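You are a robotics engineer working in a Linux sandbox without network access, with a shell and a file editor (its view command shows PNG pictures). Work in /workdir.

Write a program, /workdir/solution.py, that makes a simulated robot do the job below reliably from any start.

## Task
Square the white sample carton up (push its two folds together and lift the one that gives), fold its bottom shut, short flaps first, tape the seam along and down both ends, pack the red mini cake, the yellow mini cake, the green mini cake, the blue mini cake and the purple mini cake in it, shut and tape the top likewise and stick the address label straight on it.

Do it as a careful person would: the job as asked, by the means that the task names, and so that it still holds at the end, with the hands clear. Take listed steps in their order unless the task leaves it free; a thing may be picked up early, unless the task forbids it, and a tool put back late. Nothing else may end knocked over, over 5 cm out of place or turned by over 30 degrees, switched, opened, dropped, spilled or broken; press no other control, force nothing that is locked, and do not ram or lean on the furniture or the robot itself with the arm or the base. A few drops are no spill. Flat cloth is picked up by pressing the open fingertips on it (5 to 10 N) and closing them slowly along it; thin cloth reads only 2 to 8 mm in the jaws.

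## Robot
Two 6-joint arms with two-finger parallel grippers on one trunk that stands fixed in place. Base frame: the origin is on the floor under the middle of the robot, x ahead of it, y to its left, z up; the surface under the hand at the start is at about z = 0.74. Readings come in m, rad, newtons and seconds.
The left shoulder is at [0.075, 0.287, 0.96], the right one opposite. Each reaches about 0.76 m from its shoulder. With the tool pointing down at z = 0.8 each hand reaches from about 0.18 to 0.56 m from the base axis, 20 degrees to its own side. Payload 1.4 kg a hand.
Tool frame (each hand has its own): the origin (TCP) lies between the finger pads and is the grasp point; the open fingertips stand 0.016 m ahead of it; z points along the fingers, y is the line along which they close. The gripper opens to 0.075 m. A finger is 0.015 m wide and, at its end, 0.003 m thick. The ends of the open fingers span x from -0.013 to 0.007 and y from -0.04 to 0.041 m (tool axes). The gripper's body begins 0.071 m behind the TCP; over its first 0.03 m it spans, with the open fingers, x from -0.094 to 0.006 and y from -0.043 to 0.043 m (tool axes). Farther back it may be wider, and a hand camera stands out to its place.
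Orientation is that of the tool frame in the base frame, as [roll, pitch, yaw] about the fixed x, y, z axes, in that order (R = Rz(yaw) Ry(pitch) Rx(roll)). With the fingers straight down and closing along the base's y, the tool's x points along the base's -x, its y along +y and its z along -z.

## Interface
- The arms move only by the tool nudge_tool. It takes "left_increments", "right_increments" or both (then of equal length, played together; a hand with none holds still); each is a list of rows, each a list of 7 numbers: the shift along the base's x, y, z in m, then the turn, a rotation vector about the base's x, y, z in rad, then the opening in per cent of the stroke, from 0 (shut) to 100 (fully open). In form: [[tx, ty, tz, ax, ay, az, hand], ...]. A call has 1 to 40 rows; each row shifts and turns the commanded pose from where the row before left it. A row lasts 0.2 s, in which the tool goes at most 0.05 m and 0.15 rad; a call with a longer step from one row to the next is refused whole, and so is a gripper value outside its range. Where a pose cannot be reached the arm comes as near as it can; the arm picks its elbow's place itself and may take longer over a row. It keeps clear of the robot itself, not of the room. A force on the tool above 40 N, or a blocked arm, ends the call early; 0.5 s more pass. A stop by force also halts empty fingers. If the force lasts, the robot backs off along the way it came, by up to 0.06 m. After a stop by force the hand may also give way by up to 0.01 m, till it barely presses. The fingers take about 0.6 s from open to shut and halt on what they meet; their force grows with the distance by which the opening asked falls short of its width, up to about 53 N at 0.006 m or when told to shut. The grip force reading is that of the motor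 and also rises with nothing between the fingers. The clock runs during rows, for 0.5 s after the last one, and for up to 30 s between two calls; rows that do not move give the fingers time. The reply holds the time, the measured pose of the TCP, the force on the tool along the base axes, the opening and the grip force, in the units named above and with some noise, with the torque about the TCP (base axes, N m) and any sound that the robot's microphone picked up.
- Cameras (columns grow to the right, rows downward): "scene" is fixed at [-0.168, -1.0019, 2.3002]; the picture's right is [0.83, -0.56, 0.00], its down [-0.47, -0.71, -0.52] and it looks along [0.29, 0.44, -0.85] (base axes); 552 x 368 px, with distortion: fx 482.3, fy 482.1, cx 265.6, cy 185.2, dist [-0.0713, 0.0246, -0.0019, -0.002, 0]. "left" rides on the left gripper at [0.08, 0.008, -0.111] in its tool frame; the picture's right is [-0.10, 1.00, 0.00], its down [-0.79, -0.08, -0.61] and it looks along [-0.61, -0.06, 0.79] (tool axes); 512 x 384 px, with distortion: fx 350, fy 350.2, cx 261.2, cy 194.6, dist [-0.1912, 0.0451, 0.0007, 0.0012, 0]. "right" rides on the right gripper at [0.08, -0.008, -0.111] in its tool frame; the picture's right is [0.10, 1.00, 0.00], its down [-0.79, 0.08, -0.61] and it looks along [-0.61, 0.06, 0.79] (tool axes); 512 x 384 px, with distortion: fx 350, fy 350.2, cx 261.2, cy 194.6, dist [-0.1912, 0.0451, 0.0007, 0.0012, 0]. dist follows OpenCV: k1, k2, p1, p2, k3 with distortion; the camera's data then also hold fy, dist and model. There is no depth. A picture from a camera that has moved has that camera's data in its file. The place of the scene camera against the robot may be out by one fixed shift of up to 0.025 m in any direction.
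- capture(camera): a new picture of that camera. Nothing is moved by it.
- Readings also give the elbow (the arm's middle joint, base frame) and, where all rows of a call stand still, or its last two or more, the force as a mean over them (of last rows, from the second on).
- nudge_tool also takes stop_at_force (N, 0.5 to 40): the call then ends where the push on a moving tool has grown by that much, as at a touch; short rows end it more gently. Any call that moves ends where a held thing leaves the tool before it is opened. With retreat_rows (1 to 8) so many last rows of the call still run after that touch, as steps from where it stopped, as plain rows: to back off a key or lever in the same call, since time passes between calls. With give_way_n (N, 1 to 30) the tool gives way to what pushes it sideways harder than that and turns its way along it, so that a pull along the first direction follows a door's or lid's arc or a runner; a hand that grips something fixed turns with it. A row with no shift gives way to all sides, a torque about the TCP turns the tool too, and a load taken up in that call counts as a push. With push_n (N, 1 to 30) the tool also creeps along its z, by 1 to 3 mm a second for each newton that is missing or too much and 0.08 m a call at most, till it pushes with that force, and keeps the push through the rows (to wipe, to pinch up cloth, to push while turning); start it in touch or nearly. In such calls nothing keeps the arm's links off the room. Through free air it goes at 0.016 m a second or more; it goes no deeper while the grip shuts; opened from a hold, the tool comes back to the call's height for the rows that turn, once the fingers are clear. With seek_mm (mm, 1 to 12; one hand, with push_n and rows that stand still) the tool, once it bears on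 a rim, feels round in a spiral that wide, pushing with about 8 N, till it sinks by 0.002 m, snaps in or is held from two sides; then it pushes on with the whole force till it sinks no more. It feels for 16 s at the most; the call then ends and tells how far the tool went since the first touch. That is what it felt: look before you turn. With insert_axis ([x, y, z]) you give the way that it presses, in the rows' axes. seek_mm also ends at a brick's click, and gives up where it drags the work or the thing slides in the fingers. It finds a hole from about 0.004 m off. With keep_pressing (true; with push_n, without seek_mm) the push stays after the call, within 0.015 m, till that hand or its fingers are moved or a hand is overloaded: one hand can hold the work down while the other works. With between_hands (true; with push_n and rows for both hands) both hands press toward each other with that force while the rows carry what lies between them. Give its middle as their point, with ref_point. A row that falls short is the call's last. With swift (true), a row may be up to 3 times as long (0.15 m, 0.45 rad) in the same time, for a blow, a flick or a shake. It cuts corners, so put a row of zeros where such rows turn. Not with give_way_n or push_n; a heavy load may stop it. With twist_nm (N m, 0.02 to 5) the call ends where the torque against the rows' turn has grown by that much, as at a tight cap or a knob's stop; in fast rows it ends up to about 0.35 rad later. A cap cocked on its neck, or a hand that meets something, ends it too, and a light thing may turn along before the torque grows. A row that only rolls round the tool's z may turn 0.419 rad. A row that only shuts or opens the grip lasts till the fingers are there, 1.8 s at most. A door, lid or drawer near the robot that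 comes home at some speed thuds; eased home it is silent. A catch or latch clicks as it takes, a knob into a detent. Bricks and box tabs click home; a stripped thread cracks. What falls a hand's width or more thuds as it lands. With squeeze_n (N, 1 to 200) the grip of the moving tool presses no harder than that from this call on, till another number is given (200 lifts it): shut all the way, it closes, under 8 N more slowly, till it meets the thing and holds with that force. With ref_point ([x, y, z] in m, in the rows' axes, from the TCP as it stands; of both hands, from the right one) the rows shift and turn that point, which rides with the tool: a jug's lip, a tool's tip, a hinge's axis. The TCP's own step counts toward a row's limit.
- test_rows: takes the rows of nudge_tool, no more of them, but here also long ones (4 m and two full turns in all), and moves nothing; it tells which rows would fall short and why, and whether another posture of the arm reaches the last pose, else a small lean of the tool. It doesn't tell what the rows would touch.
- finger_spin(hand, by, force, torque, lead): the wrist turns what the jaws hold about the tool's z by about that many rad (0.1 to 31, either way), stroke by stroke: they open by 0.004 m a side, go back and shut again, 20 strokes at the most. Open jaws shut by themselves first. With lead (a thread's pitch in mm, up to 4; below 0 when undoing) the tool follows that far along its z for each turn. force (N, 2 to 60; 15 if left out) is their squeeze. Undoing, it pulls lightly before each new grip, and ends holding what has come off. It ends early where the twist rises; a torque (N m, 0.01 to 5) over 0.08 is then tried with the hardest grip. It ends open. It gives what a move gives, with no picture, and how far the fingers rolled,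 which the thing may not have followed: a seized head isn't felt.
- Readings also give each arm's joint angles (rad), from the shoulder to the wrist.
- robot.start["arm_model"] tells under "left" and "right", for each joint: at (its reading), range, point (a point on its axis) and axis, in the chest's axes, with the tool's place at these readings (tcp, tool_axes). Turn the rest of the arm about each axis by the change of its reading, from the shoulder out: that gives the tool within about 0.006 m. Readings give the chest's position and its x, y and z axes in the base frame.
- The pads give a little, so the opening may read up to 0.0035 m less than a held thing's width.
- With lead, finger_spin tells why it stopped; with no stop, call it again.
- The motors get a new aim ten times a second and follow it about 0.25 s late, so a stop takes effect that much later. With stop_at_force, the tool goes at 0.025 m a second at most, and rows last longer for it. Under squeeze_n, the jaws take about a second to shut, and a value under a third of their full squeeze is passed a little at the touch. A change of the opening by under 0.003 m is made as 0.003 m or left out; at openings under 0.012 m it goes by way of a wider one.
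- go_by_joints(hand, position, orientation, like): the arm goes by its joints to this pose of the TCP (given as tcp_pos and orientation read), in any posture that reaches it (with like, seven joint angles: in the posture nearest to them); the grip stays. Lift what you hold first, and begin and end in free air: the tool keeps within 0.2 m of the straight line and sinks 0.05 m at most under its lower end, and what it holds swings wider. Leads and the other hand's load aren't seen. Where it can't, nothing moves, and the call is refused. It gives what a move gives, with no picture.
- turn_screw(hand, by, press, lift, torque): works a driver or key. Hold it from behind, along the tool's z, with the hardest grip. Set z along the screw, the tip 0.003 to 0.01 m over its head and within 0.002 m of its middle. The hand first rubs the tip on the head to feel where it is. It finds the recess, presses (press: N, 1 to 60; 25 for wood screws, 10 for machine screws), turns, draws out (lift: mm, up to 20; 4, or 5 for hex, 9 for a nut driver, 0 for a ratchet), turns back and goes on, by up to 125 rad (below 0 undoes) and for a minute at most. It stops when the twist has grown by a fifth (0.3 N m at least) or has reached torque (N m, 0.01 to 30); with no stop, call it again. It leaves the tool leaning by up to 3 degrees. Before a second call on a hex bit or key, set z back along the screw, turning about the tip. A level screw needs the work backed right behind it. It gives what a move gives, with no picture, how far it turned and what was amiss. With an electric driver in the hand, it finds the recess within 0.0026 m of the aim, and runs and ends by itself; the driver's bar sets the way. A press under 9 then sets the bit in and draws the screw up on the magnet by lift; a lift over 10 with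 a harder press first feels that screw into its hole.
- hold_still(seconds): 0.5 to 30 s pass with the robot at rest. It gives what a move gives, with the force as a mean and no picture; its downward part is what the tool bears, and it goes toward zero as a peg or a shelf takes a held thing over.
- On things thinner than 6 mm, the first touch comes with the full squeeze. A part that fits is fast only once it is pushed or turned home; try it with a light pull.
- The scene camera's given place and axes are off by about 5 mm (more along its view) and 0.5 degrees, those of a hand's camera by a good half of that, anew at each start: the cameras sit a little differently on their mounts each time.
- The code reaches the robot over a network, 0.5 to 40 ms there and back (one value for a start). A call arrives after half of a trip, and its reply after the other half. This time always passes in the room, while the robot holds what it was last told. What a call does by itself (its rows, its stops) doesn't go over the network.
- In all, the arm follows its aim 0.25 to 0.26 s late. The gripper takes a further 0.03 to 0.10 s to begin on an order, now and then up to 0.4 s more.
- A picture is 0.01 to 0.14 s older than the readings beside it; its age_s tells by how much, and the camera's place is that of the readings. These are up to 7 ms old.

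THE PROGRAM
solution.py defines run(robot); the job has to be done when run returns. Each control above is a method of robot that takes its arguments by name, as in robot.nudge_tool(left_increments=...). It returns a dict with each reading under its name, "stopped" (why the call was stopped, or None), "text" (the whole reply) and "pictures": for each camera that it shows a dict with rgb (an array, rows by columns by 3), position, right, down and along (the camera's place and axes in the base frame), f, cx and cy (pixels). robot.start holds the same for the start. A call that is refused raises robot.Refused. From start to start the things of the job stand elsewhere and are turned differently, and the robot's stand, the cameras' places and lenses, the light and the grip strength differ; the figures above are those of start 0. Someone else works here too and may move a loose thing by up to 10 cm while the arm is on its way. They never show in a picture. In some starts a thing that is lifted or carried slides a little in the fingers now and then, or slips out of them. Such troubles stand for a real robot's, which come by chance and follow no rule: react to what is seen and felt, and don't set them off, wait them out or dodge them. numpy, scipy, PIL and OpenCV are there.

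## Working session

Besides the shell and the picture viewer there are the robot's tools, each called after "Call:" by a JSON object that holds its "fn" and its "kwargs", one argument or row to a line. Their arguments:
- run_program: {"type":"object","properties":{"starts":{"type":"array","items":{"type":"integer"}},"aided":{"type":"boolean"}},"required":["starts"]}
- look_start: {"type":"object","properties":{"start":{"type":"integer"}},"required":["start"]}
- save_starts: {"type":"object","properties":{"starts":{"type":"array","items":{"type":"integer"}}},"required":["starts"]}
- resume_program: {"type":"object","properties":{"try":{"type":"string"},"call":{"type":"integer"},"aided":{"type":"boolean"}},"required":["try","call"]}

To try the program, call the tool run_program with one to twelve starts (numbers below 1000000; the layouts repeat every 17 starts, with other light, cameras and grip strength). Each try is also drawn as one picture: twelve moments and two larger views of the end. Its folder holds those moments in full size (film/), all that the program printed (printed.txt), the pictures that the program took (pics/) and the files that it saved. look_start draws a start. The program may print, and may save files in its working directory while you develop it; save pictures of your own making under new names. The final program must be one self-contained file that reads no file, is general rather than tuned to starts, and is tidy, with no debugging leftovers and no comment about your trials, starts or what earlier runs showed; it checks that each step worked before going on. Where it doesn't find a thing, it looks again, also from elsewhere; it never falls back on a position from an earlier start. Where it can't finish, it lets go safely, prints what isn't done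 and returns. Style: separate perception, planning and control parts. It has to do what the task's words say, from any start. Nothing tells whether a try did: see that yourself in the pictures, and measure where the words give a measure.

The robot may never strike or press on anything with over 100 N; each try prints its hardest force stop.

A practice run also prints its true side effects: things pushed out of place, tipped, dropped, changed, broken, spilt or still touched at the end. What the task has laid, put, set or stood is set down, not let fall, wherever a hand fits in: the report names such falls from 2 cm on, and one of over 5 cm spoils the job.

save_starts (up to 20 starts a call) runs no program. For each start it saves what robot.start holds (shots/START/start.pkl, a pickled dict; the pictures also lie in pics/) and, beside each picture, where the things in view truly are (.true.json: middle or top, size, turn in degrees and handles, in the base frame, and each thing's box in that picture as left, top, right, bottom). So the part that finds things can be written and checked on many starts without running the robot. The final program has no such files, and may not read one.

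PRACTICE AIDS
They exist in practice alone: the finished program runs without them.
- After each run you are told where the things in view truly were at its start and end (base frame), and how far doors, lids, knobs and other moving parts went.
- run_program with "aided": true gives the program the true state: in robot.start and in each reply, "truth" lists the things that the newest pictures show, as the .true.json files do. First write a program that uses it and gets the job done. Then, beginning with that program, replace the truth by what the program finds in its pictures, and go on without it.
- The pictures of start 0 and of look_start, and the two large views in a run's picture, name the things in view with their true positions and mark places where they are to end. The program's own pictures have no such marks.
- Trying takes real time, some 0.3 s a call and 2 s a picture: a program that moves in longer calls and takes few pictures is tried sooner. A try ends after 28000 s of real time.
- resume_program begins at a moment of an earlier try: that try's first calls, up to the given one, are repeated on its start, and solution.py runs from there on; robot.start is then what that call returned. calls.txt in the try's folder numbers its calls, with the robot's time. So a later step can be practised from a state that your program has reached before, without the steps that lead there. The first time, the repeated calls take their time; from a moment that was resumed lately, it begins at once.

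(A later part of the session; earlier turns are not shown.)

```bash
cd /workdir/dev; sed -n 1,163p worker.py; grep -n "^def \|^class " finders.py | tr '\n' ';'
```

```text
from mover import *


# =====================================================================================
# Control: looking at the things and handling the loose ones
# =====================================================================================
SURVEY = {
    "left": [(-0.4, -0.4, 2.1, 1.3, 1.3, -1.6), (0.8, 0.1, 2.1, 1.1, 2.4, -1.0), (0.6, 0.3, 1.4, 1.2, 1.8, -0.8),
             (0.6, 0.1, 1.6, 1.0, 1.6, 0.4), (0.4, -0.4, 2.3, 0.4, 1.2, 1.7), (0.2, 0.0, 2.2, 0.3, 0.8, 1.4),
             (0.2, 0.4, 1.7, 1.3, 0.8, 1.6), (0.0, 0.0, 1.5, 1.4, 1.57, 0.0)],
    "right": [(0.7, -0.1, 2.2, 0.5, 2.4, -0.9), (0.0, -0.2, 2.2, 0.7, 2.3, -1.8), (-0.8, 0.4, 1.4, 1.3, 1.6, -1.1),
              (-0.8, 0.0, 2.1, 0.9, 0.9, 1.4), (-0.3, 0.0, 1.7, 1.3, 1.8, 1.6), (0.4, 0.2, 1.3, 1.4, 1.5, 1.5),
              (0.2, 0.3, 1.9, 0.8, 0.8, 1.8), (0.0, -0.1, 1.5, 1.3, 1.57, 0.0)]}
SIGHT = {"left": unit(vec(0.25, -0.6, -0.75)), "right": unit(vec(0.4, 0.3, -0.85))}
LOOKOUTS = (("left", 0.4, 0.05), ("right", 0.42, -0.55), ("left", 0.6, 0.2), ("right", 0.3, -0.25), ("left", 0.62, -0.1),
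            ("right", 0.65, -0.4), ("left", 0.3, 0.3), ("right", 0.45, -0.1))


def confirm(condition, otherwise):
    if not condition:
        raise Failure(otherwise)


class Worker:
    """Keeps track of where the things are, and takes and puts the loose ones."""

    def __init__(self, robot):
        self.arms = Mover(robot)
        self.things = self.arms.things
        self.palettes = {}
        self.seen = []      # the evidence of the last look
        self.guesses = []   # states in which the present motion may leave the carton
        self.loads = {}     # for a hand that holds something: its name, the thing where it lay, and the tool's pose in its frame
        self.gun_home = None

    @property
    def carton(self):
        return self.things["carton"]

    # ---- looking -------------------------------------------------------------------
    def survey(self):
        """Look over the whole table, calibrate the arms on it and find the things."""
        arms, views = self.arms, []
        arms.swing({hand: [PARK[hand]] for hand in SIDE})
        for hand in SIDE:
            for posture in SURVEY[hand]:
                arms.jump(hand, vec(*posture))
                arms.rest()
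                views.append(arms.look(hand))
            arms.jump(hand, PARK[hand])
        models, misfit = calibrate(views)
        confirm(misfit < 1.5, "the views of the table do not fit together")
        arms.adopt(models)
        self.palettes = {hand: Palette([view for view in views if view.hand == hand]) for hand in SIDE}
        self.things.update(find_things([Evidence(view, self.palettes[view.hand]) for view in views]))
        for name in SOUGHT:
            self.known(name)

    def look(self, hands, on_wood=None):
        self.arms.rest()
        self.seen = [Evidence(self.arms.look(hand), self.palettes[hand], self.arms.body(OTHER[hand]), on_wood) for hand in hands]
        return self.seen

    def view_from(self, hands, target, distance=0.42, sight=None):
        """Bring the hands' cameras to where they see the target."""
        def viewpoints(hands):
            poses = {}
            for hand in hands:
                poses[hand] = plan_view(self.arms, hand, target, SIGHT[hand] if sight is None else sight, distance, poses.get(OTHER[hand]))
            return poses

        try:
            self.arms.travel(viewpoints(hands), STROKE)
        except Failure:
            for hand in hands:
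                self.arms.travel(viewpoints([hand]), STROKE)

    def look_for(self, name, thing):
        """Search the whole table for a thing, from more and more places."""
        evidences, others = [], [other for key, other in self.things.items() if key not in (name, "table")]
        for hand, x, y in LOOKOUTS:
            with contextlib.suppress(Failure):
                self.park(OTHER[hand])
                self.view_from([hand], vec(x, y, TABLE_Z), 0.5, vec(x - 0.2, 0, -0.7))
                evidences += self.look([hand])
                found = find_anywhere(thing, evidences, self.things["bench"], others)
                if found:
                    self.things[name] = found
                    return found
        raise Failure("the %s is not to be found" % (name + " cake" * (name in COLOURS)))

    def known(self, name):
        """A thing as it was last seen; one that has been lost is looked for."""
        return self.things.get(name) or self.look_for(name, SOUGHT[name])

    def note_moved(self):
        """Take note of the loose things that the last look shows in new places. Returns whether there are any."""
        moved_things = find_moved({name: self.things[name] for name in ("gun", *COLOURS) if name in self.things}, self.seen)
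        self.things.update(moved_things)
        return bool(moved_things)

    def still_there(self, name, hand, tolerance, **options):
        """Measure a thing anew from where the hand is. One that does not show is no longer known."""
        expected = self.things.pop(name)
        found = find(expected, self.look([hand]), **options)
        confirm(found, "the %s is gone from its place" % (name + " cake" * (name in COLOURS)))
        self.things[name] = found
        return separation(found, expected) < tolerance

    def see(self, name, hand, distance):
        """Take a close look at a thing, and another if it has moved."""
        for _ in range(3):
            self.view_from([hand], self.known(name).middle, distance)
            if self.still_there(name, hand, 0.04):
                break
        return self.things[name]

    def see_carton(self, *guesses, hands=tuple(SIDE)):
        """Measure the carton anew, and note loose things that have moved. The given hands are free to move for a good view."""
        guesses, self.guesses = guesses or self.guesses or [self.carton], []
        for _ in range(3):
            self.things["carton"] = guesses[0]
            with contextlib.suppress(Cramped):
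                self.view_from(hands, guesses[0].middle)
            self.look(SIDE, lambda points: np.abs(self.things["bench"].inside(points) - 0.25) < 0.25)
            self.things["carton"] = find_carton(guesses, self.seen)
            if likeness(self.carton, self.seen) < 0.6:
                self.look_for("carton", guesses[0])
            elif norm(self.carton.middle - guesses[0].middle) < 0.05:
                break
            guesses = [self.carton]
        self.note_moved()
        return self.carton

    # ---- small motions -------------------------------------------------------------
    def park(self, *hands):
        away = [hand for hand in hands if np.abs(self.arms.posture(hand) - PARK[hand]).max() > 0.02]
        self.arms.travel({hand: PARK[hand] for hand in away})

    def move(self, paths, **options):
        stop = self.arms.follow(paths, **options)
        confirm(not stop, "an arm was stopped: %s" % stop)

    def go(self, hand, *path, **options):
        self.move({hand: path}, **options)

    def arrive(self, hand, T, **options):
        self.go(hand, T, **options)
        self.arms.settle({hand: T})

    def pinch(self, paths):
        """Hands come by the first pose of their paths to the second, and take a flap there."""
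        arms, poses = self.arms, {hand: path[1] for hand, path in paths.items()}
        arms.travel({hand: path[0] for hand, path in paths.items()}, PINCH_OPENING)
        self.move({hand: [T] for hand, T in poses.items()}, speed=0.08)
        arms.settle(poses, 0.003, 2)
        self.move({hand: [Step(arms.aimed(hand), opening=0)] for hand in poses}, rest=3)
        for hand in poses:
            confirm(0.0012 < arms.width(hand) < 0.009, "the %s hand has missed the flap" % hand)

    def withdraw(self, hand):
        """Open a hand and draw it back from whatever it touches."""
        arms, here = self.arms, self.arms.where(hand)
14:class Palette:;33:class Evidence:;93:class Outline:;128:def slides(about, xs, ys, angles):;137:def around(reach, step):;141:def agreement(thing, evidences, blur, moves=np.eye(4)[None]):;146:def nudged(thing, evidences, step, blur):;157:def rough_places(thing, evidences, reach, turn, count, eye=None, free=None):;176:def likeness(thing, evidences, shown=0.6):;184:def find(thing, evidences, reach=0.12, turn=35 * DEG, shown=0.6):;193:def find_nose(nose, grip, evidences):;202:def seam_offset(carton, evidences):;208:def reshaped(carton, expected, evidences, reach, turn, step, blur):;227:def find_carton(guesses, evidences):;240:def find_border(evidences, T, reach, turn, half_length, inner, outer):;251:def showing(evidences, point):;255:def has_left(thing, evidence):;262:def edge_fit(thing, evidences):;272:def find_moved(things, evidences):;283:def stays(thing, evidences):;288:def handle_outline(T, evidence):;293:def find_anywhere(thing, evidences, bench, others):;305:def find_things(evidences):;317:def share(colour, evidences, T, x_range, y_range):;325:def holds(carton, colour, evidences):;330:def shows_label(T, evidences):;334:def taped_share(carton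, evidences, first, last):;339:def taped_depth(carton, evidences, side):;
```

```bash
cd /workdir; cmp solution.py tmp/final_106.py && echo same; wc -l solution.py; cd /workdir/dev; ./py proof.py 111 /workdir/tmp/p1.png 5002 5003 5004 5005 5006 5008; ./py proof.py 111 /workdir/tmp/p2.png 5012 5013 5014 5015 5016; ls -la /workdir/tmp/p1.png /workdir/tmp/p2.png
```

```text
same
3012 solution.py
5002 2 [350, 747]
5003 2 [383, 786]
5004 2 [348, 724]
5005 2 [333, 749]
5006 2 [363, 742]
5008 2 [366, 742]
5012 2 [341, 749]
5013 2 [353, 747]
5014 2 [382, 759]
5015 2 [337, 719]
5016 2 [352, 792]
-rw-r--r-- 1 agent agent 3724018 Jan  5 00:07 /workdir/tmp/p1.png
-rw-r--r-- 1 agent agent 3111948 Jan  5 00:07 /workdir/tmp/p2.png
```

```bash
cd /workdir; ls dev
```

```text
__pycache__
brace.py
btab.py
btrace.py
build.py
cast.py
cmds.py
control.py
crop.py
da.sh
dbg.py
drive.py
dry.py
dryall.py
ed.py
finders.py
gang.py
gedge.py
geometry.py
glean.py
go.sh
gtrace.py
gtrue.py
head.txt
job.py
jumps.py
lab.py
lab2.py
layouts.py
ldet.py
lend.py
lg.sh
lg2.sh
lgrip.py
ltab.py
ltrace.py
mont.py
mover.py
mtr.py
old
ov.py
peek.py
peek2.py
planning.py
plans.py
proof.py
ptrace.py
pv.py
py
rec.py
rough.py
rp.py
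search.py
sheet.py
sl.sh
slip.py
stub.py
survey.py
sv.py
synth.py
things.py
tr.sh
trace.py
views.py
worker.py
x1.py
x10.py
x11.py
x2.py
x3.py
x4.py
x5.py
x6.py
x7.py
x8.py
x9.py
xl.py
xp.py
xr.py
```

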